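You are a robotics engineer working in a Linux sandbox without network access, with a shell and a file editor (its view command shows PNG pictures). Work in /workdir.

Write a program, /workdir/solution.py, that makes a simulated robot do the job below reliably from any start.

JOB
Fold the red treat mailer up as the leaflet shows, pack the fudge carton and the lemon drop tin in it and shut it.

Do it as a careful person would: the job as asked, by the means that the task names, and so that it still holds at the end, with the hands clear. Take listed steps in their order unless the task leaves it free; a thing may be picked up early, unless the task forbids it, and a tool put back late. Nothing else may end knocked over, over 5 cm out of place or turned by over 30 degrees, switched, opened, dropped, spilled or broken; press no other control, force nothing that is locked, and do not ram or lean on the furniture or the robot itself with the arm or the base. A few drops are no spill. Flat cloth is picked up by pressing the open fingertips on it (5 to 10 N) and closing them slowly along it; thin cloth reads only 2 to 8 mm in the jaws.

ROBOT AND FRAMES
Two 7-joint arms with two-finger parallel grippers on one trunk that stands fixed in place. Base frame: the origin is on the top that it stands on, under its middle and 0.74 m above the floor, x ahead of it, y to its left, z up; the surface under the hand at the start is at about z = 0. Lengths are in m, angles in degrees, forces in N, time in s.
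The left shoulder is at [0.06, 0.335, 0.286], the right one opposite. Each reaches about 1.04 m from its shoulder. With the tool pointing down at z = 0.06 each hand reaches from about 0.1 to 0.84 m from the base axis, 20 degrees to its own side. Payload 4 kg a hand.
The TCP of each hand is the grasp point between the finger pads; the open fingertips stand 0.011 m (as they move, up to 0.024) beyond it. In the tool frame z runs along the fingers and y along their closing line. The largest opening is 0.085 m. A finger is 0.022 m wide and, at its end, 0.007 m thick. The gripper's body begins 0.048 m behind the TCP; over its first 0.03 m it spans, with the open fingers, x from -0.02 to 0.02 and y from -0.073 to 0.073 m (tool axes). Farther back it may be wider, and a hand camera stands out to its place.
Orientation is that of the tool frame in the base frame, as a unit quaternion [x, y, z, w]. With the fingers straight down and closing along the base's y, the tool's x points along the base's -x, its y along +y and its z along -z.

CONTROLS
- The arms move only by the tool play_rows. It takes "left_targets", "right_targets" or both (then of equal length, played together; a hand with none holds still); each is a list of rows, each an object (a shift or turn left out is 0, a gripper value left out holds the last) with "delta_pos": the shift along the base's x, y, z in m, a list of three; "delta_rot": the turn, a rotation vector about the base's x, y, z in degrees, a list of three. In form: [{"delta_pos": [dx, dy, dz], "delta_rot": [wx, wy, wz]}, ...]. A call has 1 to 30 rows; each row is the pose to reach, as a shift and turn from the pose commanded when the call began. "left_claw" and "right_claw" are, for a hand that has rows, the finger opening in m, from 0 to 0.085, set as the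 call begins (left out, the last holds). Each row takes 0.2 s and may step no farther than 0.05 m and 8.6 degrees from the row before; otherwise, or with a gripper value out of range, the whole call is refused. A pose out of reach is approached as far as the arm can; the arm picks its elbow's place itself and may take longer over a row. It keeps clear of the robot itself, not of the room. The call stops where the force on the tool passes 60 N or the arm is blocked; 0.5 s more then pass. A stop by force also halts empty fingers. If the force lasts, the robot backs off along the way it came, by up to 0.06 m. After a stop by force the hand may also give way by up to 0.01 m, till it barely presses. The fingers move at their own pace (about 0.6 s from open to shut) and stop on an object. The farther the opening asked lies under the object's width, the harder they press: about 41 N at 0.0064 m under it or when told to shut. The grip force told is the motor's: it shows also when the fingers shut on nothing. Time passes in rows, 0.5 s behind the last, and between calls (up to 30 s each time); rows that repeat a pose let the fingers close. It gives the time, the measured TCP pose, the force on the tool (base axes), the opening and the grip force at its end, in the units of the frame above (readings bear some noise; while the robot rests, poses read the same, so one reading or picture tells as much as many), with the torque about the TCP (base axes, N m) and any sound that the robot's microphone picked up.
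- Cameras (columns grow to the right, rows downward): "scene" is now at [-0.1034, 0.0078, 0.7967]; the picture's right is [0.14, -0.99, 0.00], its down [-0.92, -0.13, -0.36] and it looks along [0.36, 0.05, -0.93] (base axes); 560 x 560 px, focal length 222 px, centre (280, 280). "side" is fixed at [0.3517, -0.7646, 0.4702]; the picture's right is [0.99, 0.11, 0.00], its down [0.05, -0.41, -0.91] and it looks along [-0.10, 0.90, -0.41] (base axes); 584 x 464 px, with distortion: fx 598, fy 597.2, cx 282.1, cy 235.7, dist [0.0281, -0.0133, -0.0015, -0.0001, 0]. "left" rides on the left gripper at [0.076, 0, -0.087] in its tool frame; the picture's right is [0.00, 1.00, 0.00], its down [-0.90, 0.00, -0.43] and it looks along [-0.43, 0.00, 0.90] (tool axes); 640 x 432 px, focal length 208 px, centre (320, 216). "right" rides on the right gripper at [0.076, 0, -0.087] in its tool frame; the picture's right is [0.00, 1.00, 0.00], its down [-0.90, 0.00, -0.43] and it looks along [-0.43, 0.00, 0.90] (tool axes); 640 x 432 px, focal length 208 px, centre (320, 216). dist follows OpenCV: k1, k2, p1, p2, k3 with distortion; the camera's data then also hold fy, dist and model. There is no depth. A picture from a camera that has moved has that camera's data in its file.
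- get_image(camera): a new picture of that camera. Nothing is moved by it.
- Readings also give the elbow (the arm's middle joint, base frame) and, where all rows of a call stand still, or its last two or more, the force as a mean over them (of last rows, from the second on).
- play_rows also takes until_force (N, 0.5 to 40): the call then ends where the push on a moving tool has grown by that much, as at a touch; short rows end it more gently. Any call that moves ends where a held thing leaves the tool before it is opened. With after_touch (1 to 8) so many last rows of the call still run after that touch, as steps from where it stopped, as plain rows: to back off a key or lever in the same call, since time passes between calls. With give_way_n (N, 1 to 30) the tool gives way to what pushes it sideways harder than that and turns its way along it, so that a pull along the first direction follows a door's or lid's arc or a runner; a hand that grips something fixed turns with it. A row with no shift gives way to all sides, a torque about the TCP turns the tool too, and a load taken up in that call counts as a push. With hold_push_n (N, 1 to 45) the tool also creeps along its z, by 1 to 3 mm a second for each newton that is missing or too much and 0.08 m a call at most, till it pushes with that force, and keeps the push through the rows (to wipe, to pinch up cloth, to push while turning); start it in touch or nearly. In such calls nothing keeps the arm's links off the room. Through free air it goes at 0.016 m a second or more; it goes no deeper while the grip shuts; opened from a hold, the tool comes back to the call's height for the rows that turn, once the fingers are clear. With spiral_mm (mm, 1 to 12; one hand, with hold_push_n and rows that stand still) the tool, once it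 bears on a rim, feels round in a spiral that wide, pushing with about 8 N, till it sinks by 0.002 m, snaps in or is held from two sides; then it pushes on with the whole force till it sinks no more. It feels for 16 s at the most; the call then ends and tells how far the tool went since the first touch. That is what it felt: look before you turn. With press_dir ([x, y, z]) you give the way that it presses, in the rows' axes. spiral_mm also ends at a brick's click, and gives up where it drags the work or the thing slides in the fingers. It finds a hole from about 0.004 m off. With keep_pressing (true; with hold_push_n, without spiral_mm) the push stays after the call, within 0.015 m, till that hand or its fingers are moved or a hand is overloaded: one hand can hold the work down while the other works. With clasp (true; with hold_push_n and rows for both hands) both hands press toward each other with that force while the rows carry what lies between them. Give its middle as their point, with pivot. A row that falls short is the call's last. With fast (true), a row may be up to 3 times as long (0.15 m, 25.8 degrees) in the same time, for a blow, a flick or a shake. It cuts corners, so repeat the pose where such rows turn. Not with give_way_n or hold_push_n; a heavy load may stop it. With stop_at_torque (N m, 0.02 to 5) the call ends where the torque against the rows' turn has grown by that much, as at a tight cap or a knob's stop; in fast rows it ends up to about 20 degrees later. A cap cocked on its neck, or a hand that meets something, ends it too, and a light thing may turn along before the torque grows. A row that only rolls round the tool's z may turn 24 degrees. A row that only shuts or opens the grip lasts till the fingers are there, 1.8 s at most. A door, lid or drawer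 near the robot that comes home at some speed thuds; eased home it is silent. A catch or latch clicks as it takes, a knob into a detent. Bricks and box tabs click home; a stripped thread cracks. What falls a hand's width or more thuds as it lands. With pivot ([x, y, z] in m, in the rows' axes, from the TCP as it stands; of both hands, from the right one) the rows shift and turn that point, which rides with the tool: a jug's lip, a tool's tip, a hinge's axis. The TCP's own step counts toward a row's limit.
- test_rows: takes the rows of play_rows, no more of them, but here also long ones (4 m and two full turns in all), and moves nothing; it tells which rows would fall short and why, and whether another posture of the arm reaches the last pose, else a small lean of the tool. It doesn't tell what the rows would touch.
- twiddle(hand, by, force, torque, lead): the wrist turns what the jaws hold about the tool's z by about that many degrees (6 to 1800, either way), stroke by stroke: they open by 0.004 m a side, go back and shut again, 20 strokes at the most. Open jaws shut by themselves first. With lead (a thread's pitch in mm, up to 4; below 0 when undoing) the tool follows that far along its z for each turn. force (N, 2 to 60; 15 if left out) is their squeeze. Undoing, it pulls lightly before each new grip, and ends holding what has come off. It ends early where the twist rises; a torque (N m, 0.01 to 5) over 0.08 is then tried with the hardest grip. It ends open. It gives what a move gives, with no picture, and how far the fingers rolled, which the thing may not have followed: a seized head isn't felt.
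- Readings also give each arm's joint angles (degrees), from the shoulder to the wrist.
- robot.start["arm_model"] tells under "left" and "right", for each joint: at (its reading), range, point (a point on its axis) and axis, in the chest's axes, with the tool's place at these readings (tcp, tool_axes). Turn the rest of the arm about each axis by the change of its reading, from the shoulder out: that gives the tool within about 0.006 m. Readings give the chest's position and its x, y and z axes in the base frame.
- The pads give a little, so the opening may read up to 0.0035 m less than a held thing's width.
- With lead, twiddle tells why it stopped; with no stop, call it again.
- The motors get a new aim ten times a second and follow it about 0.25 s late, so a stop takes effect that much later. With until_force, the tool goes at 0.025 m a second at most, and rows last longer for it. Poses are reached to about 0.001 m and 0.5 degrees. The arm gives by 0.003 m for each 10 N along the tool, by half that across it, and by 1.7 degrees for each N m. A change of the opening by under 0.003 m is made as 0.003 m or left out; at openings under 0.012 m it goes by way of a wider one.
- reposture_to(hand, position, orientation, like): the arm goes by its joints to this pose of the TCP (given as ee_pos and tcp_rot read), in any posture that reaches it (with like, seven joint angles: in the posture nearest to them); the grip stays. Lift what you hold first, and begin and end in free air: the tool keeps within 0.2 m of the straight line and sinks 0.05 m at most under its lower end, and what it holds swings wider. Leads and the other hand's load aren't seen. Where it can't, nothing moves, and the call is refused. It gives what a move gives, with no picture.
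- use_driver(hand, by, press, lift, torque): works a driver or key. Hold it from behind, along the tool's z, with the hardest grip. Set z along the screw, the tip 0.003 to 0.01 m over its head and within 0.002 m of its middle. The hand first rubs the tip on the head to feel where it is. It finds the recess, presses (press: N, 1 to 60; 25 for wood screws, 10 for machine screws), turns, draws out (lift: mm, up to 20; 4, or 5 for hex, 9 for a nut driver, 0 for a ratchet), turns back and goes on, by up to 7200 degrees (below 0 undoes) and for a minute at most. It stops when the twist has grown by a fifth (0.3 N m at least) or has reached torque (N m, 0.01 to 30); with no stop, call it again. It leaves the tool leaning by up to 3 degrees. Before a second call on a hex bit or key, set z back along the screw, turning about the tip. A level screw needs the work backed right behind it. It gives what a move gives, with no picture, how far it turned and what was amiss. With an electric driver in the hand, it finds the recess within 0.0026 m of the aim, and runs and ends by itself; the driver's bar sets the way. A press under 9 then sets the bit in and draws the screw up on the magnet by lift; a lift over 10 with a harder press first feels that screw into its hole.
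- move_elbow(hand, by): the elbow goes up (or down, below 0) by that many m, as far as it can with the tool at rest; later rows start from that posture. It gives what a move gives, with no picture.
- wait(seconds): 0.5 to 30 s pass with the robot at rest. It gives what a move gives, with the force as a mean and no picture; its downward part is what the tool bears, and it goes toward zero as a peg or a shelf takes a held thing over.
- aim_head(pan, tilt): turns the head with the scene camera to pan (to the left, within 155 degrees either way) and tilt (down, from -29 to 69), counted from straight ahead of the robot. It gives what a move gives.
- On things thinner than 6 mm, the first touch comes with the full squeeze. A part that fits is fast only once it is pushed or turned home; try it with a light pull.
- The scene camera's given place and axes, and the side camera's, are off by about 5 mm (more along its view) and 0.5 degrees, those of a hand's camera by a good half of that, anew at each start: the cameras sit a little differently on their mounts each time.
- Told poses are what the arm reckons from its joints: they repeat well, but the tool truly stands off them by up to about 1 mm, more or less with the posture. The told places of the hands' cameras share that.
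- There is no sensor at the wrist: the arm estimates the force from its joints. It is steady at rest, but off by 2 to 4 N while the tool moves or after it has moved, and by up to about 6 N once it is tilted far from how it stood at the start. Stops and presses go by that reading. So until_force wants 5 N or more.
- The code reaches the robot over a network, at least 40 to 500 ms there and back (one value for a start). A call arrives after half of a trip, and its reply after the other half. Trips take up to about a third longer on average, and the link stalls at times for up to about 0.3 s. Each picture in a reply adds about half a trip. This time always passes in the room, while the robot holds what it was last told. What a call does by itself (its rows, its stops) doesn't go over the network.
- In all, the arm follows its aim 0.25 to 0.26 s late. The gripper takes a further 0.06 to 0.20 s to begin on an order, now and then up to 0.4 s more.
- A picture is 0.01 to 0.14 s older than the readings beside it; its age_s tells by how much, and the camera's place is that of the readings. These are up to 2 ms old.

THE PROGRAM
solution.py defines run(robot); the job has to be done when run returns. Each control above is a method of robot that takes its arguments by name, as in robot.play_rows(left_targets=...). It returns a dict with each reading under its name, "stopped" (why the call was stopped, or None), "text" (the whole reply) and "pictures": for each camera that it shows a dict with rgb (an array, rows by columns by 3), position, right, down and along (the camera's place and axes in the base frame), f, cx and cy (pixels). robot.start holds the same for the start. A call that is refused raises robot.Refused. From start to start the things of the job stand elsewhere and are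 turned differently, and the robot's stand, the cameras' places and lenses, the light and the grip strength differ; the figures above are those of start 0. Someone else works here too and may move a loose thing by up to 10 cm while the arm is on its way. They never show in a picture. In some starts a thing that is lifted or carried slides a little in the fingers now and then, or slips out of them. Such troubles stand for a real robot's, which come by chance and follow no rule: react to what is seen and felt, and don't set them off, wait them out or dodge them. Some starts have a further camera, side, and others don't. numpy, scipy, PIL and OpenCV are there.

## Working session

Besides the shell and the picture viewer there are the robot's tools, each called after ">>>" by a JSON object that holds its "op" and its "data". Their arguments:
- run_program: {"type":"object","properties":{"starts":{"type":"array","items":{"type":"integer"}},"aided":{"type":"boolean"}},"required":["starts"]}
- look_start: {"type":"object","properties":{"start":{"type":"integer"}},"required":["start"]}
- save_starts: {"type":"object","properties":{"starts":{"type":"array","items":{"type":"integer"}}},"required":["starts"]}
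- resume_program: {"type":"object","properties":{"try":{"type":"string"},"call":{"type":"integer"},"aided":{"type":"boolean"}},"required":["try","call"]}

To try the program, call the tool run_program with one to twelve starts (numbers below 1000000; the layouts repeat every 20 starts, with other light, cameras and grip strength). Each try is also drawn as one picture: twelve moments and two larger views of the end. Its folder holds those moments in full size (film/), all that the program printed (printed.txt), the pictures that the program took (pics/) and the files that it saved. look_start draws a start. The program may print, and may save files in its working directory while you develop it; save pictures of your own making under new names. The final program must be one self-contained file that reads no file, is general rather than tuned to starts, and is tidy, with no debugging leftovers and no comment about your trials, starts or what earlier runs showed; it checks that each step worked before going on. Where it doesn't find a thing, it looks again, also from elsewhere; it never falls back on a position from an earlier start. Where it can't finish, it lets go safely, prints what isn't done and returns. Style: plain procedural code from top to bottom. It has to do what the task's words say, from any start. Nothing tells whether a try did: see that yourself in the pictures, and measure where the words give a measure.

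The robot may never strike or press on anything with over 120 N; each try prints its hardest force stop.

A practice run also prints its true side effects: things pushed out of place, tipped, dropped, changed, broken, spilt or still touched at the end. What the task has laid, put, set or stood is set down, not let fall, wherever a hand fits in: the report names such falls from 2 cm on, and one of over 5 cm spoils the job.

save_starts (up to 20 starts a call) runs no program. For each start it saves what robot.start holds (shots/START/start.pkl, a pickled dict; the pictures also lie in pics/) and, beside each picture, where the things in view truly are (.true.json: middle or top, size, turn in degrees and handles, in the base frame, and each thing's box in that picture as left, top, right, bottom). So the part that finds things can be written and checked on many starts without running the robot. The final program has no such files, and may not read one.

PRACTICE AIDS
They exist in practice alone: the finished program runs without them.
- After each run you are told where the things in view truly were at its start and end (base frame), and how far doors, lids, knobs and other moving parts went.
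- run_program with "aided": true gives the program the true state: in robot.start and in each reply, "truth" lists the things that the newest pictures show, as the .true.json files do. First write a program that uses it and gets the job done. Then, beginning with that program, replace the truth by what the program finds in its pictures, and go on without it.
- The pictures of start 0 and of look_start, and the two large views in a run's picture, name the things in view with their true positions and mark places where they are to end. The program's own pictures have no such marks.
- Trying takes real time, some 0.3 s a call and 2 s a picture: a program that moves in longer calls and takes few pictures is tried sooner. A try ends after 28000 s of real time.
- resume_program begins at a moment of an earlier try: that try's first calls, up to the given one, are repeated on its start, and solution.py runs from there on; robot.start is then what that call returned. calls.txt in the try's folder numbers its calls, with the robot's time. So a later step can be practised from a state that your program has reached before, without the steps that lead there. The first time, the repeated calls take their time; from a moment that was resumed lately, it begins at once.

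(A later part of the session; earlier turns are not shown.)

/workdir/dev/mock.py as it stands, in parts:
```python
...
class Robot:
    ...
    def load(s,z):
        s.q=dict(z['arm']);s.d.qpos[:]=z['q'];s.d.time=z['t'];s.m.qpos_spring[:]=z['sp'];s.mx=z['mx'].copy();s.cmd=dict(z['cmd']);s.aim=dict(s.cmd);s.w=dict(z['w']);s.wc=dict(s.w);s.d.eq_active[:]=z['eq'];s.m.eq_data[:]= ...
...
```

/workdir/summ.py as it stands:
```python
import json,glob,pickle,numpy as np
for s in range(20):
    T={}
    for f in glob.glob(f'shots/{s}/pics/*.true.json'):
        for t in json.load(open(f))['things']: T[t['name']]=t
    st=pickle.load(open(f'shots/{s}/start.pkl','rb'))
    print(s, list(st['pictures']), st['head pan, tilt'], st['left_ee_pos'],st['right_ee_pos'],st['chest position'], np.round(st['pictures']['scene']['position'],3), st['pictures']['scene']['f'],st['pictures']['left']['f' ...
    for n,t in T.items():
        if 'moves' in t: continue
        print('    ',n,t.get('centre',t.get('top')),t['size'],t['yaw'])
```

>>> {"op": "resume_program", "data": {"try": "048_start13", "call": 90, "aided": true}}

```text
start 13: the program ran to its end; ended at 353 s after 98 calls; force stops 0; side effects: treat box left side is still touched; treat box left inner is still touched; picture: runs/050_start13/film.png
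truly, at the start (base frame, m): red treat mailer middle [0.36, -0.087, 0.002], turned -29.0 degrees; fudge carton middle [0.44, -0.376, 0.009], turned -93.0 degrees; red treat mailer inside top [0.362, -0.084, 0.003], turned -29.0 degrees; lemon drop tin middle [0.256, -0.338, 0.009], turned -63.0 degrees; red treat mailer back wall middle [0.399, -0.017, 0.002], turned to -0.0 degrees (shut 90.0, open 0.0); red treat mailer front wall middle [0.321, -0.157, 0.002], turned to 0.0 degrees (shut 90.0, open 0.0); red treat mailer left back ear middle [0.3, 0.037, 0.002], turned to 0.0 degrees (shut 90.0, open 0.0); red treat mailer left outer wall middle [0.253, -0.027, 0.002], turned to -0.0 degrees (shut 90.0, open 0.0); red treat mailer right back ear middle [0.497, -0.073, 0.002], turned to 0.0 degrees (shut 90.0, open 0.0); red treat mailer lid middle [0.438, 0.052, 0.002], turned to -0.0 degrees (shut 90.0, open 0.0); red treat mailer right outer wall middle [0.467, -0.147, 0.002], turned to -0.0 degrees (shut 90.0, open 0.0); red treat mailer left wall top middle [0.225, -0.011, 0.002], turned to -0.0 degrees (shut 90.0, open 0.0); red treat mailer left front ear middle [0.223, -0.101, 0.002], turned to -0.0 degrees (shut 90.0, open 0.0); red treat mailer left lid wing middle [0.348, 0.103, 0.002], turned to 0.0 degrees (shut 90.0, open 0.0); red treat mailer right front ear middle [0.419, -0.211, 0.002], turned to -0.0 degrees (shut 90.0, open 0.0); red treat mailer right wall top middle [0.495, -0.163, 0.002], turned to -0.0 degrees (shut 90.0, open 0.0)
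truly, at the end (base frame, m): red treat mailer middle [0.408, -0.031, 0.002], turned 90.0 degrees; fudge carton middle [0.44, -0.376, 0.009], turned -93.0 degrees; lemon drop tin middle [0.256, -0.338, 0.009], turned -63.0 degrees; red treat mailer left wall top middle [0.407, -0.121, 0.059], turned to 94.2 degrees (shut 90.0, open 0.0); red treat mailer left front ear middle [0.437, -0.121, 0.029], turned to 89.4 degrees (shut 90.0, open 0.0); red treat mailer left inner wall middle [0.407, -0.118, 0.031], turned to 86.3 degrees (shut 90.0, open 0.0); red treat mailer left outer wall middle [0.407, -0.124, 0.031], turned to 89.6 degrees (shut 90.0, open 0.0); red treat mailer right wall top middle [0.408, 0.06, 0.059], turned to 94.5 degrees (shut 90.0, open 0.0); red treat mailer right lid wing middle [0.356, 0.073, 0.11], turned to 0.1 degrees (shut 90.0, open 0.0); red treat mailer right inner wall middle [0.408, 0.056, 0.031], turned to 84.7 degrees (shut 90.0, open 0.0); red treat mailer right outer wall middle [0.408, 0.063, 0.031], turned to 89.5 degrees (shut 90.0, open 0.0); red treat mailer right front ear middle [0.438, 0.059, 0.029], turned to 89.4 degrees (shut 90.0, open 0.0); red treat mailer right back ear middle [0.379, 0.06, 0.029], turned to 89.4 degrees (shut 90.0, open 0.0); red treat mailer left lid wing middle [0.355, -0.133, 0.11], turned to -0.3 degrees (shut 90.0, open 0.0); red treat mailer front wall middle [0.46, -0.031, 0.03], turned to 89.2 degrees (shut 90.0, open 0.0); red treat mailer lid middle [0.355, -0.03, 0.11], turned to 0.6 degrees (shut 90.0, open 0.0)
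truly, parts that move: red treat mailer back wall turns from 90 (shut) to 0 (open) degrees: -0 at the start, -0 to 89.4 on the way, 89.3 at the end; red treat mailer front wall turns from 90 (shut) to 0 (open) degrees: 0 at the start, 0 to 89.6 on the way, 89.2 at the end; red treat mailer left back ear turns from 90 (shut) to 0 (open) degrees: 0 at the start, 0 to 90.2 on the way, 89.4 at the end; red treat mailer left outer wall turns from 90 (shut) to 0 (open) degrees: -0 at the start, -0 to 90.5 on the way, 89.6 at the end; red treat mailer right back ear turns from 90 (shut) to 0 (open) degrees: 0 at the start, -0.7 to 146.9 on the way, 89.4 at the end; red treat mailer lid turns from 90 (shut) to 0 (open) degrees: -0 at the start, -0 to 4.8 on the way, 0.6 at the end; red treat mailer right outer wall turns from 90 (shut) to 0 (open) degrees: -0 at the start, -0 to 90.5 on the way, 89.5 at the end; red treat mailer left wall top turns from 90 (shut) to 0 (open) degrees: -0 at the start, -0 to 98.8 on the way, 94.2 at the end
]
 230 borne R d[ 0.1 -0.2  3.5] z145.6 F[ 0 -3 10]
 237 caught 
 242 borne R d[-0.8 -0.2  3.1] z147.1 F[ 0 -2 11]
 248 curled L d[-0.5  0.3  0.1] z48.4 F[-2 -2  1] | off 1.0 -1.0 -1.0 tilt 0 bw=88 fw=88 lid=4 riw=54 row=90 rwt=99
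 250 free 
 257 lid gripped 3.0 L d[-0.6  1.1  0.3] z147.3 F[1 1 1]
 264 slid 
 266 borne L d[0.4 0.4 3.8] z145.9 F[ 1  1 10]
 271 caught 
 276 borne L d[-0.7  0.7  3. ] z147.0 F[-1  3  7]
 282 curled R d[-0.5 -0.   0.8] z49.1 F[1 1 5] | off 1.0 2.0 0.0 tilt 0 bw=89 fw=88 lid=3 liw=58 low=90 lwt=99 riw=28
 285 free 
 288 upright R d[-0.5 -0.3  0. ] z72.9 F[ 1 -2  0]
 299 half 31.2 R d[-0.4  0.9  1.4] z62.2 F[0 1 5]
     > stopped in row 3 (right hand): the held thing left the tool; the comma
 301 low 30.4 R d[0.8 0.4 0.4] z42.2 F[0 0 2] | off 1.0 2.0 0.0 tilt 0 bw=89 fw=88 lid=3 liw=57 low=89 lwt=98 riw=28
 302 loose 24.7 R d[ 0.   0.5 -0. ] z42.2 F[2 2 1] | off -0.0 3.0 0.0 tilt 0 bw=89 fw=88 lid=3 liw=62 low=89 lwt=98 riw=28
 304 loose 21.7 R d[-0.2  1.3  0.4] z42.8 F[0 4 2] | off -1.0 3.0 -1.0 tilt 0 bw=89 fw=88 lid=3 liw=76 low=89 lwt=88 riw=28
 305 loose 12.9 R d[-0.   0.2  0.9] z43.4 F[0 2 4] | off -1.0 3.0 -1.0 tilt 0 bw=89 fw=88 lid=3 liw=105 low=90 lwt=71 riw=28
 308 down 9.1 R d[ 0.7 -0.9  8.9] z43.4 F[-1 -2 22] 0 | off -1.0 3.0 0.0 tilt 0 bw=89 fw=88 lid=3 liw=110 low=90 lwt=70 riw=28
 310 released 0 | off -1.0 2.0 0.0 tilt 0 fw=88 lid=3 liw=101 low=90 lwt=78 riw=28 rwt=56
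 313 pressed R d[ 0.2  0.6 11.6] z86.6 F[-4 -2 25] 1 | off -0.0 2.0 0.0 tilt 0 fw=88 lid=3 liw=85 low=90 lwt=94 riw=28 rwt=56
 324 slid 
 328 upright L d[-0.6  0.9 -0.1] z72.8 F[ 1  3 -1]
 337 half 30.8 L d[0.1 0.5 0.6] z61.4 F[-1  2  2]
 339 low 30.8 L d[0.1 0.8 0.3] z42.1 F[ 0 -2  1] | off -0.0 3.0 0.0 tilt 0 fw=89 liw=86 low=90 lwt=94 riw=56 row=89 rwt=98
 341 loose 24.3 L d[ 0.2 -0.4  0.1] z42.3 F[ 0 -3 -1] | off -0.0 2.0 0.0 tilt 0 fw=89 liw=86 low=90 lwt=94 riw=63 row=89 rwt=98
 342 loose 20.9 L d[ 0.3 -0.7  0.7] z43.1 F[-1 -4  0] | off -0.0 2.0 0.0 tilt 0 fw=89 liw=86 low=90 lwt=94 riw=80 row=89 rwt=86
 343 loose 14.1 L d[ 0.3 -0.7  1.5] z44.0 F[ 0 -5  2] | off -0.0 2.0 0.0 tilt 0 liw=86 low=90 lwt=94 riw=102 row=89 rwt=72
 346 down 9.1 L d[0.6 0.6 9.4] z43.9 F[-3  2 20] 1 | off -0.0 2.0 0.0 tilt 0 liw=86 low=90 lwt=94 riw=109 row=90 rwt=71
 348 released 1 | off -1.0 2.0 0.0 tilt 0 liw=86 low=90 lwt=94 riw=101 row=90 rwt=78
 352 pressed L d[ 0.  -1.1 10.7] z86.2 F[-3  1 22] 2 | off -1.0 2.0 0.0 tilt 0 liw=86 low=90 lwt=94 riw=85 row=90 rwt=94
```

```bash
cd /workdir && cat dev/mock.py dev/sim.py t.py t2.py
```

```text
"""Local stand-in: floating grippers + hinged card. Same call API as the robot (no arms, no pictures)."""
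import numpy as np, mujoco, cv2
from scipy.spatial.transform import Rotation as Ro
from PIL import Image
HT=1.55
def mir(P): return [(-x,y) for x,y in P]
def rect(x0,x1,y0,y1): return [(x0,y0),(x1,y0),(x1,y1),(x0,y1)]
EAR=[(90,54),(133,54),(137,58),(137,91),(114,105.5),(90,107)]
WING=[(82,112),(92,113.5),(103,119),(116,132),(131,154),(131,185),(82,202)]
PAN={'floor':(None,rect(-93.3,93.3,-51.4,51.4),None,None,0),
 'fw':('floor',rect(-90,90,-109.4,-51.4),(0,-51.4),(-1,0),180),
 'bw':('floor',rect(-90,90,51.4,109.4),(0,51.4),(1,0),180),
 'lid':('bw',rect(-82,82,109.4,209.1),(0,109.4),(1,0),164),
 'tf':('lid',[(-77,209.1),(77,209.1),(77,245),(71,256),(60,261),(-60,261),(-71,256),(-77,245)],(0,209.1),(1,0),154)}
for n,s in (('r',1),('l',-1)):
    f=(lambda P:P) if s>0 else mir
    PAN[n+'be']=('bw',f(EAR),(90*s,0),(0,-s),53)
    PAN[n+'fe']=('fw',f([(x,-y) for x,y in EAR]),(90*s,0),(0,-s),53)
    PAN[n+'lw']=('lid',f(WING),(82*s,0),(0,-s),90)
    PAN[n+'ow']=('floor',f(rect(93.3,151.3,-53,53)),(93.3*s,0),(0,-s),103)
    PAN[n+'wt']=(n+'ow',f(rect(151.3,158,-49,49)),(151.3*s,0),(0,-s),98)
    PAN[n+'iw']=(n+'wt',f([(158,-48.5),(213.8,-45.5),(213.8,45.5),(158,48.5)]),(158*s,0),(0,-s),97)
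def v(*a): return ' '.join('%g'%(x/1000) for x in a)
def xml(box,items,mu):
    A='';
    def body(n):
        nonlocal A
        par,P,h,ax,L=PAN[n]
        A+=f'<mesh name="{n}" vertex="{" ".join(v(x,y,z) for x,y in P for z in (-HT,HT))}"/>'
        s=f'<body name="{n}"'+(f' pos="{v(box[0],box[1],HT)}" euler="0 0 {box[2]}"><freejoint name="box"/>' if par is None else f'><joint name="{n}" pos="{v(*h,0)}" axis="{ax[0]} {ax[1]} 0" range="-10 178" stiffness="{.22*L/180}" damping="{.012*L/180}" frictionloss="{.22*L/180*.14}" armature="2e-5"/>')
        (x0,y0),(x1,y1)=np.min(P,0),np.max(P,0)
        shape=f'type="box" pos="{v((x0+x1)/2,(y0+y1)/2,0)}" size="{v((x1-x0)/2,(y1-y0)/2,HT)}"' if len(P)==4 and 'iw' not in n else f'type="mesh" mesh="{n}"'
        s+=f'<geom name="{n}" {shape} density="150" friction="{mu}" rgba=".8 .15 .12 1"/>'
        if n[1:]=='iw': s+=f'<geom name="{n}tab" type="box" pos="{v(215.3*(1 if n[0]=="r" else -1),0,0)}" size="{v(1.5,10,HT*.8)}" mass="1e-5" rgba="1 1 1 1" contype="0" conaffinity="6"/>'
        if n=='floor': s+=f'<geom name="floorin" type="box" size="{v(85.2,12,HT)}" mass="1e-5" contype="0" conaffinity="0" rgba=".8 .15 .12 1"/>'
        return s+''.join(body(c) for c in PAN if PAN[c][0]==n)+'</body>'
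    B=body('floor');ACT='';EQ='';EX=''
    for n in 'rl': EX+=f'<exclude body1="{n}ow" body2="{n}iw"/><exclude body1="floor" body2="{n}iw"/><pair geom1="floorin" geom2="{n}iwtab" friction="{mu} {mu}" solref=".004 1"/>'
    for h,bit in (('left',2),('right',4)):
        c=f'contype="{bit}" conaffinity="{7-bit}" rgba=".2 .2 .2 1" mass="0.01"'
        def bx(n,x0,x1,y0,y1,h0,h1,e=''): return f'<geom name="{h}_{n}" type="box" pos="{v((x0+x1)/2,(y0+y1)/2,-(h0+h1)/2)}" size="{v(abs(x1-x0)/2,abs(y1-y0)/2,abs(h1-h0)/2)}" {c} {e}/>'
        def hull(n,P,x):
            nonlocal A
            A+=f'<mesh name="{h}_{n}" vertex="{" ".join(v(xx,y,-hh) for y,hh in P for xx in (-x,x))}"/>'
            return f'<geom name="{h}_{n}" type="mesh" mesh="{h}_{n}" {c} friction="0.6"/>'
        B+=f'<body name="{h}_t" mocap="true"><site name="{h}_t"/></body><body name="{h}" gravcomp="1"><joint type="free" name="{h}" damping="0"/><inertial pos="0 0 0" mass="0.5" diaginertia=".004 .004 .004"/><site name="{h}"/>'
        B+=hull('palm',[(-19,49),(19,49),(39,80),(37,100),(-37,100),(-39,80)],12)+f'<geom name="{h}_cyl" type="cylinder" pos="0 0 -.2" size=".038 .1" {c}/>'
        B+=bx('back',-56,-30,-16,16,85,121)+bx('cam',63,98,-15,15,84,113)+bx('stalk',37,70,-8,8,102,122)+bx('vis',37,76,-46,46,135,166)+f'<geom name="{h}_wrist" type="sphere" pos="0 0 -.309" size=".065" {c}/>'
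        for k,s in (('a',1),('b',-1)):
            m=lambda P:[(s*y,hh) for y,hh in P]
            LIM='solimplimit=".95 .99 .001" solreflimit=".005 1"'
            B+=f'<body name="{h}{k}d" gravcomp="1"><joint name="{h}{k}3" pos="{v(0,s*30.6,-83.5)}" axis="{s} 0 0" armature="5e-3" damping=".3"/>'+hull('drv'+k,m([(30,78),(60,82),(60,93),(30,89)]),7)
            B+=f'<body name="{h}{k}c" gravcomp="1"><joint name="{h}{k}4" pos="{v(0,s*62.1,-87.2)}" axis="{s} 0 0" range="-90 0" armature="1e-3" {LIM}/>'+hull('coup'+k,m([(63,37),(73,37),(68,92),(56,92),(54,80)]),17)+'</body></body>'
            B+=f'<body gravcomp="1"><joint name="{h}{k}1" pos="{v(0,s*13.2,-77.5)}" axis="{s} 0 0" armature="1e-3" range="-17 50" stiffness=".025" springref="150" damping=".002"/>'+hull('link'+k,m([(46,29),(55,36),(17,82),(9,74)]),19)
            B+=f'<body name="{h}{k}f" gravcomp="1"><joint name="{h}{k}2" pos="{v(0,s*50.2,-33.5)}" axis="{s} 0 0" armature="1e-3" range="-55 50"/>'+bx('pad'+k,-11,11,s*42.7,s*49.7,-11,26.5,'friction="0.9" priority="1" solref="0.004 1" solimp=".95 .99 .001"')+hull('bk'+k,m([(49.7,-4.5),(54.5,-4.5),(55.5,30),(49.7,30)]),10)+hull('fol'+k,m([(47,27),(55,27),(72,34),(72,44),(47,40)]),13)+'</body></body>'
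            EQ+=f'<connect body1="{h}{k}f" body2="{h}{k}c" anchor="{v(0,s*68.2,-40)}" solref=".005 1" solimp=".95 .99 .001"/>'
        EQ+=f'<joint joint1="{h}b3" joint2="{h}a3" polycoef="0 1 0 0 0" solref=".004 1" solimp=".99 .999 .001"/>'
        EX+=''.join(f'<exclude body1="{h}{k}f" body2="{h}{k}c"/>' for k in 'ab')
        B+='</body>'
        for i,kp in enumerate((5000,5000,3300,34,34,34)):
            ACT+=f'<position site="{h}" refsite="{h}_t" gear="{" ".join("1" if j==i else "0" for j in range(6))}" kp="{kp}"/>'
        ACT+=f'<position joint="{h}a3" kp="60" forcerange="-4 4"/>'
    (cx,cy,ca),(tx,ty)=items
    B+=f'<body name="carton" pos="{v(cx,cy,9)}" euler="0 0 {ca}"><freejoint/><geom name="carton" type="box" size="{v(47.5,21,9)}" mass=".06" friction="{mu}" rgba=".1 .1 .6 1"/></body><body name="tin" pos="{v(tx,ty,8.5)}"><freejoint/><geom name="tin" type="cylinder" size="{v(25.5,8.5)}" mass=".035" friction="{mu}" rgba=".9 .8 .1 1"/></body>'
    for n in 'rl': EQ+=f'<connect name="{n}tab" body1="{n}iw" body2="floor" anchor="0 0 0" active="false" solref=".01 1"/>'
    return f'<mujoco><option timestep="0.002" integrator="implicitfast" cone="elliptic" impratio="10" noslip_iterations="4"><flag multiccd="enable"/></option><default><geom solref=".006 1" solimp=".95 .99 .001"/></default><asset>{A}</asset><worldbody><geom name="table" type="plane" size="2 2 1" friction="{mu}"/><geom name="LEAFLET" type="box" size=".002 .5 .16" pos=".621 0 .13" euler="0 35 0" contype="1" conaffinity="6" rgba="1 1 1 1"/><geom name="POST" type="box" size=".05 .025 .045" pos=".025 0 .045" contype="1" conaffinity="6" rgba="1 1 1 1"/>{B}</worldbody><contact>{EX}<pair geom1="left_pada" geom2="left_padb" solref=".004 1"/><pair geom1="right_pada" geom2="right_padb" solref=".004 1"/></contact><equality>{EQ}</equality><actuator>{ACT}</actuator></mujoco>'
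import pickle
ST=pickle.load(open('shots/0/start.pkl','rb'));AM=ST['arm_model']
def fk(h,q):
    M=AM[h];R=np.eye(3);t=np.array(ST['chest position']);P=[];A=[]
    for a,z,p,ax in zip(q,M['at'],np.array(M['point']),np.array(M['axis'])):
        w=R@p+t;P.append(w);A.append(R@ax);R=R@cv2.Rodrigues(ax*np.radians(a-z))[0];t=w-R@p
    return R@M['tcp']+t,R@np.array(M['tool_axes']).T,np.array(P),np.array(A)
def ik(h,q,p,Rg,n=3):
    for _ in range(n):
        t,R,P,A=fk(h,q);e=np.r_[p-t,cv2.Rodrigues(Rg.as_matrix()@R.T)[0].ravel()];J=np.r_[np.cross(A,t-P).T,A.T]
        q=q+np.degrees(J.T@np.linalg.solve(J@J.T+1e-5*np.eye(6),e))
    return q
class Refused(Exception): pass
class Robot:
    Refused=Refused
    def __init__(s,box=(285,-105,0),items=((200,-360,0),(400,-360)),mu=0.45,keep=0.58,iso=1.0,curl=True):
        s.m=m=mujoco.MjModel.from_xml_string(xml(box,items,mu)); s.d=d=mujoco.MjData(m)
        if not curl:
            for h in ('left','right'):
                for k in 'ab': m.joint(h+k+'4').range[0]=-.002
        s.J=[n for n in PAN if n!='floor']; s.qa=np.array([m.joint(n).qposadr[0] for n in s.J]); s.mx=np.zeros(len(s.J)); s.keep=keep; s.iso=iso
        s.cmd={};s.w={};s.wc={};s.log=[];s.touch={};s.frames=[]
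        s.q={h:np.array(ST[h+'_joint angles']) for h in AM}
        for h in ('left','right'):
            s.cmd[h]=(np.array(ST[h+'_ee_pos']),Ro.from_quat([0,1,0,0])); a=m.joint(h).qposadr[0]; d.qpos[a:a+7]=[*ST[h+'_ee_pos'],0,0,1,0]; s.w[h]=s.wc[h]=.085
            a=m.joint(h).dofadr[0]; m.dof_damping[a:a+6]=[90,90,90,.7,.7,.7]
        s.aim=dict(s.cmd); s.tick(10); s.start=s.read()
    def save(s): return dict(arm=dict(s.q),q=s.d.qpos.copy(),t=s.d.time,sp=s.m.qpos_spring.copy(),mx=s.mx.copy(),cmd=dict(s.cmd),w=dict(s.w),eq=s.d.eq_active.copy(),ed=s.m.eq_data.copy())
    def load(s,z):
        s.q=dict(z['arm']);s.d.qpos[:]=z['q'];s.d.time=z['t'];s.m.qpos_spring[:]=z['sp'];s.mx=z['mx'].copy();s.cmd=dict(z['cmd']);s.aim=dict(s.cmd);s.w=dict(z['w']);s.wc=dict(s.w);s.d.eq_active[:]=z['eq'];s.m.eq_data[:]=z['ed'];s.tick(1);s.start=s.read()
    def ang(s): return dict(zip(s.J,np.degrees(s.d.qpos[s.qa])))
    def tick(s,n=1):
        m,d=s.m,s.d
        for _ in range(n):
            for i,h in enumerate(('left','right')):
                d.mocap_pos[i]=s.aim[h][0]; d.mocap_quat[i]=np.roll(s.aim[h][1].as_quat(),1)
                s.wc[h]+=np.clip(s.w[h]-s.wc[h],-.003,.003)
                d.ctrl[7*i+6]=np.arcsin(37/57.5)-np.arcsin((s.wc[h]*500-5.7-(2 if s.wc[h]<.001 else 0))/57.5)
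            mujoco.mj_step(m,d,10)
            q=np.degrees(d.qpos[s.qa]);q0=np.degrees(m.qpos_spring[s.qa]); s.mx=np.maximum(s.mx,q)
            e=q-q0; lim=16.5+(1-s.keep)*np.where(e>0,np.maximum(q,s.mx*s.iso),s.mx*s.iso)
            q0+=np.sign(e)*(np.maximum(abs(e)-lim,0)+np.maximum(np.minimum(abs(e),lim)-.82*lim,0)*.02/2.5); m.qpos_spring[s.qa]=np.radians(q0)
            for k,sg in (('r',1),('l',-1)):
                E=m.equality(k+'tab').id
                if not d.eq_active[E] and q[s.J.index(k+'iw')]>50:
                    b=d.body(k+'iw');f=d.body('floor');p=f.xmat.reshape(3,3).T@(b.xpos+b.xmat.reshape(3,3)@[sg*.2138,0,0]-f.xpos)
                    if abs(p[0]-sg*.0866)<.0015 and p[2]<.0036 and s.latch: m.eq_data[E][:6]=[sg*.2138,0,0,sg*.0866,0,.0031]; d.eq_active[E]=1; s.sound='a click'
            for h in s.cmd:
                for k in 'ab':
                    c=-np.degrees(d.joint(h+k+'4').qpos[0])
                    if c>3: s.touch[(h+'_'+k,'CURL')]=max(s.touch.get((h+'_'+k,'CURL'),0),c)
            for i in range(d.ncon):
                a,b=m.geom(d.contact[i].geom1).name,m.geom(d.contact[i].geom2).name
                if '_' in a+b:
                    f=np.zeros(6);mujoco.mj_contactForce(m,d,i,f);k=tuple(sorted((a,b),key=lambda n:'_' not in n))
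                    if f[0]>.05 and a[:4]!=b[:4]: s.touch[k]=max(s.touch.get(k,0),f[0])
    sound=None; latch=True; elb={'left':(999,-999,999),'right':(999,-999,999)}
    def pose(s,h): b=s.d.body(h); return b.xpos.copy(),Ro.from_quat(np.roll(b.xquat,-1))
    def force(s,h):
        i=7*(h=='right'); return -s.aim[h][1].apply(s.d.actuator_force[i:i+3])
    def read(s,stopped=None):
        r=dict(stopped=stopped,time_s=s.d.time,text='sound: '+s.sound if s.sound else '',pictures={},truth=s.truth()); s.sound=None
        for h in s.cmd:
            p,R=s.pose(h); a=s.d.joint(h+'a3').qpos[0]
            r.update({h+'_ee_pos':list(p),h+'_tcp_rot':list(R.as_quat()),h+'_force':list(s.force(h)),h+'_gripper_width':max(0,(57.5*np.sin(np.arcsin(37/57.5)-a)+5.7)/500),h+'_grasp_force':abs(s.d.actuator_force[7*(h=='right')+6])*10,h+'_elbow':list(fk(h,s.q[h])[2][3]),h+'_joint angles':list(s.q[h])})
        r.update({k:ST[k] for k in ('arm_model','chest axes','chest position')})
        return r
    def truth(s):
        T=[]
        for n,b in (('red treat mailer','floor'),('fudge carton','carton'),('lemon drop tin','tin')):
            b=s.d.body(b);M=b.xmat.reshape(3,3);T.append(dict(name=n,centre=list(np.round(b.xpos,4)),yaw=round(np.degrees(np.arctan2(M[1,0],M[0,0])),1),tilt=round(np.degrees(np.arccos(min(1,M[2,2]))))))
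        return T+[dict(name=n,now=a) for n,a in s.ang().items()]
    def get_image(s,camera): return dict(stopped=None,text='',pictures={},truth=s.truth())
    def reposture_to(s,hand,position,orientation,like):
        q0=s.q[hand];q1=s.q[hand]=ik(hand,np.array(like),np.array(position),Ro.from_quat(orientation));n=int(25+abs(q1-q0).max()*2.5);p0=s.aim[hand][0];dev=0
        for t in np.linspace(0,1,n):
            p,R=fk(hand,q0+(q1-q0)*t)[:2];s.aim[hand]=(p,Ro.from_matrix(R));s.tick();dev=max(dev,np.linalg.norm(p-p0-(position-p0)*t))
        s.touch[(hand+'_swing','mm')]=1000*dev;s.cmd[hand]=s.aim[hand]=(np.array(position),Ro.from_quat(orientation));s.tick(15);return s.read()
    def aim_head(s,**k): return s.read()
    def wait(s,seconds): s.tick(int(seconds*50)+20); return s.read()
    def play_rows(s,left_targets=None,right_targets=None,left_claw=None,right_claw=None,until_force=None,hold_push_n=None,press_dir=None,fast=False):
        T={h:t for h,t in (('left',left_targets),('right',right_targets)) if t}
        for h,w in (('left',left_claw),('right',right_claw)):
            if w is not None: assert h in T and 0<=w<=.085; s.w[h]=w
        P={h:[s.cmd[h]]+[(s.cmd[h][0]+r['delta_pos'],Ro.from_rotvec(r['delta_rot'],degrees=True)*s.cmd[h][1]) for r in T[h]] for h in T}
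        n=len(next(iter(T.values()))); assert 1<=n<=30 and all(len(t)==n for t in T.values())
        for h in T:
            for a,b in zip(P[h],P[h][1:]):
                assert np.linalg.norm(a[0]-b[0])<=.05 and np.degrees((b[1]*a[1].inv()).magnitude())<=8.6,'row too long'
                w=1000*b[0]+b[1].apply([0,0,-310]);dd=np.linalg.norm(w-(60,335 if h=='left' else -335,286))
                if dd<260: k=(h+'_wrist','HOLE');s.touch[k]=max(s.touch.get(k,0),261-dd)
                if abs(w[1])>355: k=(h+'_wrist','WIDE');s.touch[k]=max(s.touch.get(k,0),abs(w[1])-354)
            P[h]+=[P[h][-1]]*3
        off=np.zeros(3);F0={h:s.force(h) for h in T};stop=None
        for i in range(n+3):
            k=10 if not until_force else max(10,int(max(np.linalg.norm(P[h][i+1][0]-P[h][i][0]) for h in T)/.0005))
            for j in range(k):
                for h in T:
                    (p0,R0),(p1,R1)=P[h][i:i+2];t=(j+1)/k
                    if hold_push_n: off+=np.array(press_dir)*np.clip((hold_push_n+s.force(h)@press_dir)*.002,-.016,.016)*.02
                    s.aim[h]=(p0+(p1-p0)*t+off,Ro.from_rotvec((R1*R0.inv()).as_rotvec()*t)*R0)
                s.tick()
                for h in T:
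                    if np.linalg.norm(s.force(h))>60: stop='force'
                    if until_force and np.linalg.norm(s.force(h)-F0[h])>until_force: stop='touch'
                if stop: break
            for h in T:
                s.q[h]=q=ik(h,s.q[h],*s.aim[h]);e=abs(fk(h,q)[2][3][1])*1000;lo,hi=np.array(AM[h]['range']).T;o=np.maximum(lo+3-q,q-hi+3)
                e=fk(h,q)[2][3][1]*(1000 if h=='left' else -1000);s.elb[h]=(min(s.elb[h][0],e),max(s.elb[h][1],e),min(s.elb[h][2],q[5]))
                pass
                if o.max()>0: k=(h+'_q%d'%(o.argmax()+1),'LIMIT');s.touch[k]=max(s.touch.get(k,0),o.max()+1)
            if stop: break
            if s.film and i%s.film==s.film-1: s.snap()
        for h in s.cmd: s.cmd[h]=s.aim[h]=(s.pose(h)[0],s.aim[h][1]) if stop else s.aim[h]
        s.tick(10); return s.read(stop)
    film=0; view=(-90,15)
    def snap(s,label=''):
        m,d=s.m,s.d;f=d.body('floor');M=f.xmat.reshape(3,3);yaw=np.arctan2(M[1,0],M[0,0]);az,el=np.radians(s.view[:2]);az+=yaw
        e=np.array([np.cos(az)*np.cos(el),np.sin(az)*np.cos(el),np.sin(el)]);r=np.array([-np.sin(az),np.cos(az),0]);u=np.cross(e,r);sc=s.view[2] if len(s.view)>2 else 1.0
        c=np.array([*f.xpos[:2],.085/sc])+(M@np.array(s.view[3])/1000 if len(s.view)>3 else 0);im=np.full((260,380,3),235,np.uint8);L=[]
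        for g in range(3,m.ngeom):
            t=m.geom_type[g];z=m.geom_size[g]
            if t==7: i=m.geom_dataid[g];V=m.mesh_vert[m.mesh_vertadr[i]:m.mesh_vertadr[i]+m.mesh_vertnum[i]]
            elif t==6: V=np.array([(a,b,k) for a in(-1,1) for b in(-1,1) for k in(-1,1)])*z
            elif t==5: V=np.array([(z[0]*np.cos(a),z[0]*np.sin(a),k*z[1]) for a in np.arange(12)*np.pi/6 for k in(-1,1)])
            else: continue
            V=V@d.geom_xmat[g].reshape(3,3).T+d.geom_xpos[g]-c;n=m.geom(g).name
            L.append(((V@e).mean()-(n=='floor'),cv2.convexHull((16*np.c_[190+V@r*1000*sc,130-V@u*1000*sc]).astype(np.int32)),(90,140,220) if n.startswith('left_') else (90,200,120) if n.startswith('right_') else tuple(int(255*x) for x in m.geom_rgba[g][:3])))
        for _,H,col in sorted(L,key=lambda a:a[0]):
            o=im.copy();cv2.fillConvexPoly(o,H,col,16,4);im=cv2.addWeighted(o,.55,im,.45,0);cv2.polylines(im,[H],True,(0,0,0),1,16,4)
        cv2.putText(im,'%.1f %s'%(d.time,label),(3,12),0,.42,(0,0,0));s.frames.append(im)
    def sheet(s,n=12,cols=4,last=0):
        F=[s.frames[i] for i in np.unique(np.linspace(0,len(s.frames)-1,n).astype(int))];F+=[F[0]*0]*(-len(F)%cols)
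        Image.fromarray(np.vstack([np.hstack(F[i:i+cols]) for i in range(0,len(F),cols)])).save('v.png')
import sys,pickle,time,glob; sys.path.insert(0,'dev')
from mock import *
def program():
    G={}
    for f in sorted(glob.glob('dev/p[0-9]_*.py'))+['dev/dbg.py']: exec(compile(open(f).read(),f,'exec'),G)
    return G
def stage(code,load=None,save=None,film=0,view=None,n=12,**k):
    G=program();R=Robot(**k);R.film=film
    if view: R.view=view
    if load:
        z=pickle.load(open(f'dev/{load}.pkl','rb'));R.load(z[0])
    G['begin'](R);G['R']=R;G['true_box']()
    if load: G['state'].update(z[1])
    t=time.time()
    try: exec(code,G)
    except G['GiveUp'] as e: G['note']('GIVEUP '+str(e))
    if save: pickle.dump((R.save(),{k:v for k,v in G['state'].items() if k not in('robot','reading')}),open(f'dev/{save}.pkl','wb'))
    if R.frames: R.sheet(n)
    print('real %.0f s'%(time.time()-t)); return R
import sys; sys.path.insert(0,'dev')
from sim import *
stage('''
ONLY[0]="^(bw|fw|[rl][oiw][wt])";true_box();ELB[0]=1;state["clicks"]=0
for j,v in (("fw",80),("bw",72),("tf",28),("rlw",0),("llw",0),("lid",0),("rbe",72),("lbe",72)): R.m.qpos_spring[R.m.joint(j).qposadr[0]]=np.radians(v)
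R.d.qpos[R.m.joint("tf").qposadr[0]]=np.radians(36)
for j in ("rlw","llw"): R.d.qpos[R.m.joint(j).qposadr[0]]=0
R.tick(20);true_box()
fold_sides()''',load='ears',save='sides')
import sys,io,contextlib; sys.path.insert(0,'dev')
from sim import *
from multiprocessing import Pool
def trial(a):
  less,dx=a
  with contextlib.redirect_stdout(io.StringIO()):
    R=stage('''
R.latch=False;note=lambda *a:None
for j,v in (("rwt",34),("riw",50)): R.m.qpos_spring[R.m.joint(j).qposadr[0]]=np.radians(v-%d)
R.m.qpos_spring[R.m.joint("row").qposadr[0]]=np.radians(46)
R.tick(20);true_box();state["box"][1]+=%f;R.touch.clear()
roll_side(1)
'''%(less,dx),load='curled')
  a=R.ang();t=R.touch
  return "less %d dx %d: curl in%2d out%2d F%2d wt%3d tot%d"%(less,dx,t.get(('left_a','CURL'),0),t.get(('left_b','CURL'),0),max(t.get(('left_padb','row'),0),t.get(('left_pada','riw'),0)),a['rwt'],a['rwt']+a['riw']+a['row'])
with Pool(6) as p: print("\n".join(p.map(trial,[(l,d) for l in(-6,0,12) for d in (-3,0,4)])))
```

View /workdir/runs/050_start13/film.png

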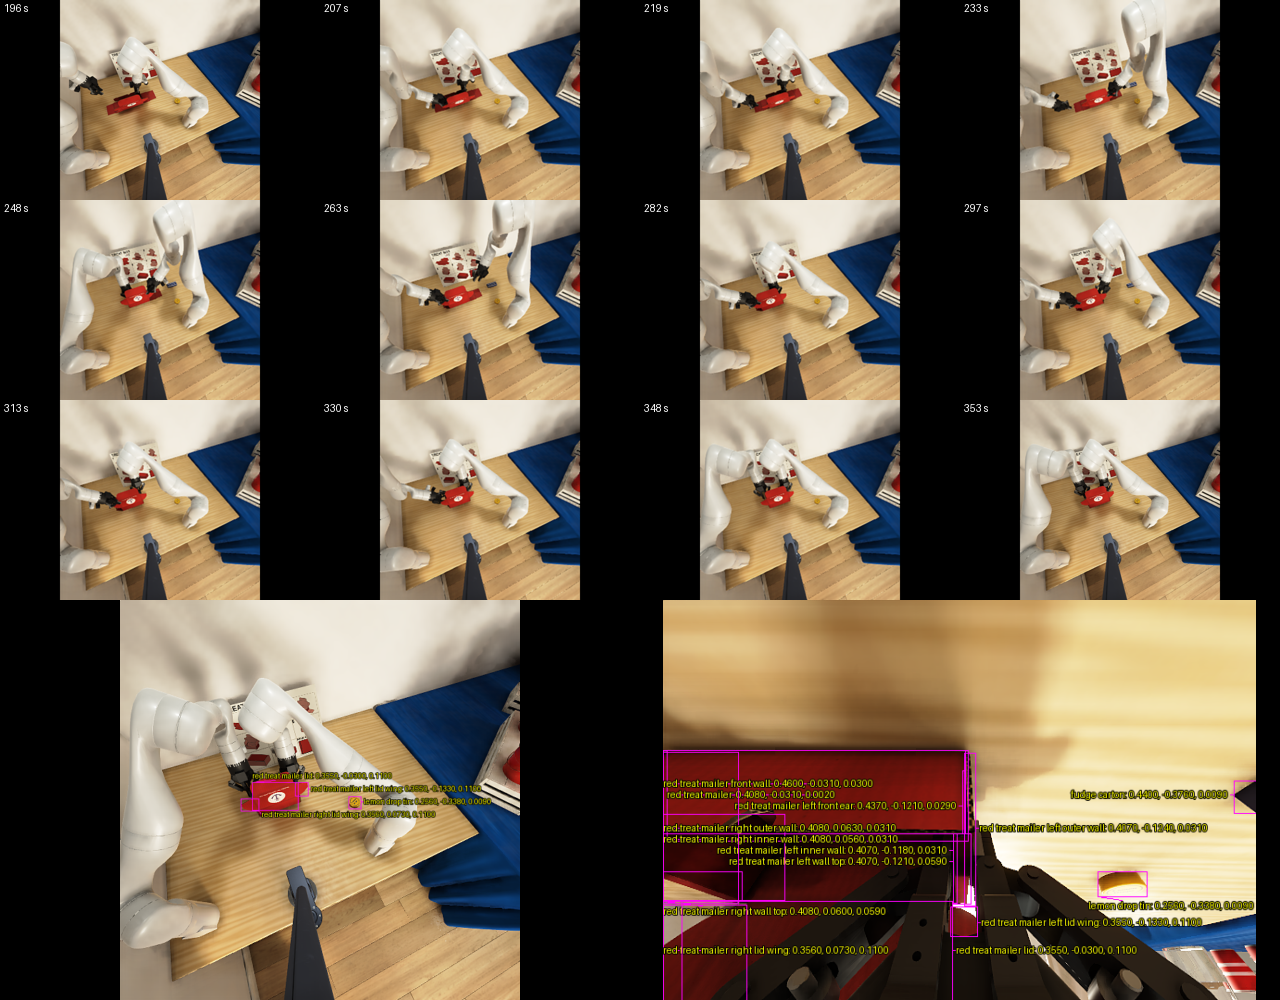

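```bash
cd /workdir && tail -5 runs/050_start13/calls.txt; ls runs/050_start13/film; cat shots/0/pics/000_scene.true.json | python3 -c "
import json,sys
for t in json.load(sys.stdin): print(t)" | cut -c1-330 | head -8; python3 summ.py
```

```text
184 349.9 s play_rows
185 351.1 s play_rows
186 351.8 s play_rows
187 351.9 s get_image
188 352.7 s play_rows
00_196s.png
01_207s.png
02_219s.png
03_233s.png
04_248s.png
05_263s.png
06_282s.png
07_297s.png
08_313s.png
09_330s.png
10_348s.png
11_353s.png
time_s
things
0 ['scene', 'right', 'left', 'side'] [7.8, 68.8] [0.4351, 0.1487, 0.3418] [0.4181, -0.1921, 0.3372] [0.0001, 0.0001, 0.2858] [-0.103  0.008  0.797] 222.0 208.5 208.5
     red treat mailer [0.297, 0.115, 0.002] [0.186, 0.103, 0.003] -28.0
     fudge carton [0.249, -0.233, 0.009] [0.095, 0.042, 0.018] -180.0
     red treat mailer inside [0.299, 0.119, 0.003] [0.142, 0.076] -28.0
     lemon drop tin [0.233, -0.081, 0.009] [0.051, 0.051, 0.017] 96.0
     mailer leaflet [0.681, 0.2, 0.133] [0.42, 0.193, 0.265] -91.0
1 ['scene', 'right', 'left', 'side'] [-10.6, 63.9] [0.3719, -0.0559, 0.34] [0.4623, -0.5937, 0.2551] [-0.0001, 0.0, 0.2858] [-0.098 -0.012  0.802] 279.4 208.5 208.5
     red treat mailer [0.201, -0.024, 0.002] [0.186, 0.103, 0.003] -136.0
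     fudge carton [0.197, -0.305, 0.009] [0.095, 0.042, 0.018] -114.0
     red treat mailer inside [0.204, -0.027, 0.003] [0.142, 0.076] -136.0
     lemon drop tin [0.383, -0.338, 0.009] [0.051, 0.051, 0.017] -173.0
     mailer leaflet [0.623, -0.082, 0.133] [0.42, 0.193, 0.265] -84.0
2 ['scene', 'right', 'left', 'side'] [-2.7, 68.8] [0.4427, 0.1246, 0.2622] [0.5012, -0.2087, 0.2469] [0.0002, 0.0001, 0.2859] [-0.103 -0.003  0.797] 215.7 208.5 208.5
     red treat mailer [0.272, -0.136, 0.002] [0.186, 0.103, 0.003] 63.0
     fudge carton [0.098, 0.208, 0.009] [0.095, 0.042, 0.018] 16.0
     red treat mailer inside [0.269, -0.134, 0.003] [0.142, 0.076] 63.0
     lemon drop tin [0.201, 0.141, 0.009] [0.051, 0.051, 0.017] -149.0
3 ['scene', 'right', 'left', 'side'] [-6.5, 61.9] [0.4998, 0.3228, 0.3004] [0.4424, -0.1281, 0.2838] [0.0001, -0.0001, 0.2858] [-0.094 -0.008  0.804] 274.6 208.5 208.5
     red treat mailer [0.322, 0.154, 0.002] [0.186, 0.103, 0.003] 83.0
     fudge carton [0.222, -0.066, 0.009] [0.095, 0.042, 0.018] -23.0
     red treat mailer inside [0.318, 0.154, 0.003] [0.142, 0.076] 83.0
     lemon drop tin [0.216, -0.198, 0.009] [0.051, 0.051, 0.017] 118.0
     mailer leaflet [0.658, 0.115, 0.133] [0.42, 0.193, 0.265] -82.0
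4 ['scene', 'right', 'left', 'side'] [-10.2, 62.9] [0.4533, 0.0776, 0.3346] [0.4531, -0.3005, 0.3309] [0.0, 0.0, 0.286] [-0.096 -0.012  0.803] 237.7 208.5 208.5
     red treat mailer [0.285, -0.172, 0.002] [0.186, 0.103, 0.003] 70.0
     fudge carton [0.381, 0.161, 0.009] [0.095, 0.042, 0.018] 78.0
     red treat mailer inside [0.281, -0.171, 0.003] [0.142, 0.076] 70.0
     lemon drop tin [0.249, 0.097, 0.009] [0.051, 0.051, 0.017] -16.0
5 ['scene', 'right', 'left', 'side'] [-5.2, 56.9] [0.5066, 0.3112, 0.236] [0.5106, -0.1849, 0.2373] [-0.0, 0.0001, 0.2856] [-0.088 -0.007  0.81 ] 228.5 208.5 208.5
     red treat mailer [0.249, 0.139, 0.002] [0.186, 0.103, 0.003] -96.0
     fudge carton [0.251, -0.114, 0.009] [0.095, 0.042, 0.018] -162.0
     red treat mailer inside [0.253, 0.138, 0.003] [0.142, 0.076] -96.0
     lemon drop tin [0.362, -0.204, 0.009] [0.051, 0.051, 0.017] 10.0
     mailer leaflet [0.699, 0.212, 0.133] [0.42, 0.193, 0.265] -91.0
6 ['scene', 'right', 'left', 'side'] [1.4, 58.1] [0.4766, 0.2612, 0.259] [0.4871, -0.24, 0.3053] [0.0001, -0.0001, 0.2858] [-0.089  0.002  0.809] 261.1 208.5 208.5
     red treat mailer [0.32, 0.131, 0.002] [0.186, 0.103, 0.003] 101.0
     fudge carton [0.194, -0.201, 0.009] [0.095, 0.042, 0.018] -158.0
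     red treat mailer inside [0.316, 0.13, 0.003] [0.142, 0.076] 101.0
     lemon drop tin [0.412, -0.16, 0.009] [0.051, 0.051, 0.017] 172.0
     mailer leaflet [0.637, 0.252, 0.133] [0.42, 0.193, 0.265] -74.0
7 ['scene', 'right', 'left', 'side'] [-6.1, 52.8] [0.4116, 0.2048, 0.309] [0.4973, -0.2203, 0.2476] [0.0001, 0.0001, 0.2858] [-0.084 -0.008  0.815] 228.0 208.5 208.5
     red treat mailer [0.375, 0.115, 0.002] [0.186, 0.103, 0.003] 40.0
     fudge carton [0.456, -0.075, 0.009] [0.095, 0.042, 0.018] 88.0
     red treat mailer inside [0.372, 0.118, 0.003] [0.142, 0.076] 40.0
     lemon drop tin [0.208, -0.129, 0.009] [0.051, 0.051, 0.017] -114.0
     mailer leaflet [0.669, 0.186, 0.133] [0.42, 0.193, 0.265] -95.0
8 ['scene', 'right', 'left', 'side'] [-4.1, 68.8] [0.4043, 0.2202, 0.3386] [0.4459, -0.1138, 0.2605] [0.0002, 0.0002, 0.2857] [-0.103 -0.004  0.797] 261.2 208.5 208.5
     red treat mailer [0.256, 0.175, 0.002] [0.186, 0.103, 0.003] -113.0
     fudge carton [0.435, -0.175, 0.009] [0.095, 0.042, 0.018] 79.0
     red treat mailer inside [0.26, 0.174, 0.003] [0.142, 0.076] -113.0
     lemon drop tin [0.137, -0.165, 0.009] [0.051, 0.051, 0.017] -24.0
     mailer leaflet [0.674, 0.091, 0.133] [0.42, 0.193, 0.265] -93.0
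9 ['scene', 'right', 'left', 'side'] [6.3, 60.0] [0.4683, 0.2757, 0.3204] [0.4565, -0.0568, 0.2832] [0.0001, 0.0001, 0.2858] [-0.092  0.008  0.806] 283.5 208.5 208.5
     red treat mailer [0.198, 0.223, 0.002] [0.186, 0.103, 0.003] -93.0
     fudge carton [0.365, -0.12, 0.009] [0.095, 0.042, 0.018] -76.0
     red treat mailer inside [0.202, 0.223, 0.003] [0.142, 0.076] -93.0
     lemon drop tin [0.425, -0.264, 0.009] [0.051, 0.051, 0.017] 50.0
     mailer leaflet [0.677, 0.15, 0.133] [0.42, 0.193, 0.265] -96.0
10 ['scene', 'right', 'left', 'side'] [10.3, 68.1] [0.4622, 0.2861, 0.3349] [0.4345, -0.1519, 0.2789] [0.0, -0.0, 0.2858] [-0.103  0.01   0.797] 238.8 208.5 208.5
     red treat mailer [0.386, 0.141, 0.002] [0.186, 0.103, 0.003] 106.0
     fudge carton [0.384, -0.13, 0.009] [0.095, 0.042, 0.018] -89.0
     red treat mailer inside [0.382, 0.14, 0.003] [0.142, 0.076] 106.0
     lemon drop tin [0.132, -0.115, 0.009] [0.051, 0.051, 0.017] -180.0
     mailer leaflet [0.638, 0.146, 0.133] [0.42, 0.193, 0.265] -84.0
11 ['scene', 'right', 'left', 'side'] [-6.3, 52.9] [0.4371, 0.1441, 0.3089] [0.4881, -0.2416, 0.2576] [0.0001, -0.0001, 0.2861] [-0.084 -0.008  0.815] 225.9 208.5 208.5
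     red treat mailer [0.297, 0.151, 0.002] [0.186, 0.103, 0.003] -168.0
     fudge carton [0.238, -0.227, 0.009] [0.095, 0.042, 0.018] -161.0
     red treat mailer inside [0.298, 0.147, 0.003] [0.142, 0.076] -168.0
     lemon drop tin [0.352, -0.206, 0.009] [0.051, 0.051, 0.017] 160.0
     mailer leaflet [0.67, -0.01, 0.133] [0.42, 0.193, 0.265] -85.0
12 ['scene', 'right', 'left', 'side'] [-8.5, 68.8] [0.4913, 0.2324, 0.2335] [0.5001, -0.2127, 0.2632] [-0.0001, -0.0001, 0.2859] [-0.103 -0.008  0.797] 254.1 208.5 208.5
     red treat mailer [0.291, 0.125, 0.002] [0.186, 0.103, 0.003] -27.0
     fudge carton [0.349, -0.066, 0.009] [0.095, 0.042, 0.018] 177.0
     red treat mailer inside [0.293, 0.128, 0.003] [0.142, 0.076] -27.0
     lemon drop tin [0.251, -0.192, 0.009] [0.051, 0.051, 0.017] -142.0
     mailer leaflet [0.663, 0.154, 0.133] [0.42, 0.193, 0.265] -94.0
13 ['scene', 'right', 'left', 'side'] [-22.5, 60.1] [0.3726, -0.0557, 0.2519] [0.417, -0.5621, 0.2873] [0.0001, 0.0001, 0.2858] [-0.097 -0.026  0.806] 290.2 208.5 208.5
     red treat mailer [0.36, -0.087, 0.002] [0.186, 0.103, 0.003] -29.0
     fudge carton [0.44, -0.376, 0.009] [0.095, 0.042, 0.018] -93.0
     red treat mailer inside [0.362, -0.084, 0.003] [0.142, 0.076] -29.0
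     lemon drop tin [0.256, -0.338, 0.009] [0.051, 0.051, 0.017] -63.0
14 ['scene', 'right', 'left', 'side'] [-37.6, 52.4] [0.4523, -0.0811, 0.2789] [0.5035, -0.5591, 0.2509] [-0.0001, 0.0002, 0.2856] [-0.099 -0.047  0.816] 243.0 208.5 208.5
     red treat mailer [0.362, -0.13, 0.002] [0.186, 0.103, 0.003] 122.0
     fudge carton [0.378, -0.386, 0.009] [0.095, 0.042, 0.018] -95.0
     red treat mailer inside [0.359, -0.132, 0.003] [0.142, 0.076] 122.0
     lemon drop tin [0.223, -0.417, 0.009] [0.051, 0.051, 0.017] 44.0
     mailer leaflet [0.639, -0.118, 0.133] [0.42, 0.193, 0.265] -92.0
15 ['scene', 'right', 'left', 'side'] [7.3, 60.2] [0.5045, 0.2766, 0.3] [0.448, -0.1043, 0.3113] [-0.0, 0.0001, 0.2857] [-0.092  0.009  0.806] 234.4 208.5 208.5
     red treat mailer [0.331, 0.129, 0.002] [0.186, 0.103, 0.003] -166.0
     fudge carton [0.215, -0.122, 0.009] [0.095, 0.042, 0.018] 36.0
     red treat mailer inside [0.332, 0.125, 0.003] [0.142, 0.076] -166.0
     lemon drop tin [0.554, -0.109, 0.009] [0.051, 0.051, 0.017] -11.0
     mailer leaflet [0.699, 0.175, 0.133] [0.42, 0.193, 0.265] -90.0
16 ['scene', 'right', 'left', 'side'] [-18.9, 62.1] [0.5378, -0.0796, 0.3108] [0.3842, -0.5618, 0.2391] [0.0002, -0.0001, 0.2857] [-0.098 -0.021  0.804] 249.9 208.5 208.5
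     red treat mailer [0.238, -0.101, 0.002] [0.186, 0.103, 0.003] -118.0
     fudge carton [0.434, -0.335, 0.009] [0.095, 0.042, 0.018] 150.0
     red treat mailer inside [0.241, -0.103, 0.003] [0.142, 0.076] -118.0
     lemon drop tin [0.207, -0.329, 0.009] [0.051, 0.051, 0.017] 12.0
     mailer leaflet [0.627, -0.093, 0.133] [0.42, 0.193, 0.265] -93.0
17 ['scene', 'right', 'left', 'side'] [-5.8, 59.2] [0.4145, 0.2, 0.3408] [0.4217, -0.1835, 0.3285] [0.0001, -0.0, 0.2857] [-0.091 -0.007  0.807] 245.4 208.5 208.5
     red treat mailer [0.271, 0.098, 0.002] [0.186, 0.103, 0.003] -82.0
     fudge carton [0.256, -0.17, 0.009] [0.095, 0.042, 0.018] -50.0
     red treat mailer inside [0.275, 0.098, 0.003] [0.142, 0.076] -82.0
     lemon drop tin [0.398, -0.135, 0.009] [0.051, 0.051, 0.017] 88.0
     mailer leaflet [0.692, 0.151, 0.133] [0.42, 0.193, 0.265] -88.0
18 ['scene', 'right', 'left', 'side'] [7.4, 55.9] [0.4693, 0.2734, 0.2373] [0.4352, -0.1487, 0.2848] [0.0001, 0.0001, 0.2859] [-0.088  0.01   0.811] 247.1 208.5 208.5
     red treat mailer [0.546, 0.045, 0.002] [0.186, 0.103, 0.003] 155.0
     fudge carton [0.248, -0.135, 0.009] [0.095, 0.042, 0.018] -148.0
     red treat mailer inside [0.545, 0.042, 0.003] [0.142, 0.076] 155.0
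     lemon drop tin [0.225, 0.217, 0.009] [0.051, 0.051, 0.017] 30.0
     mailer leaflet [0.48, -0.33, 0.133] [0.42, 0.193, 0.265] 180.0
19 ['scene', 'right', 'left', 'side'] [5.5, 63.0] [0.5231, 0.3458, 0.2613] [0.4381, -0.14, 0.2737] [0.0, 0.0, 0.2858] [-0.096  0.006  0.803] 229.7 208.5 208.5
     red treat mailer [0.181, 0.139, 0.002] [0.186, 0.103, 0.003] -87.0
     fudge carton [0.377, -0.255, 0.009] [0.095, 0.042, 0.018] -32.0
     red treat mailer inside [0.185, 0.139, 0.003] [0.142, 0.076] -87.0
     lemon drop tin [0.5, 0.014, 0.009] [0.051, 0.051, 0.017] -55.0
     mailer leaflet [0.684, 0.238, 0.133] [0.42, 0.193, 0.265] -93.0
```

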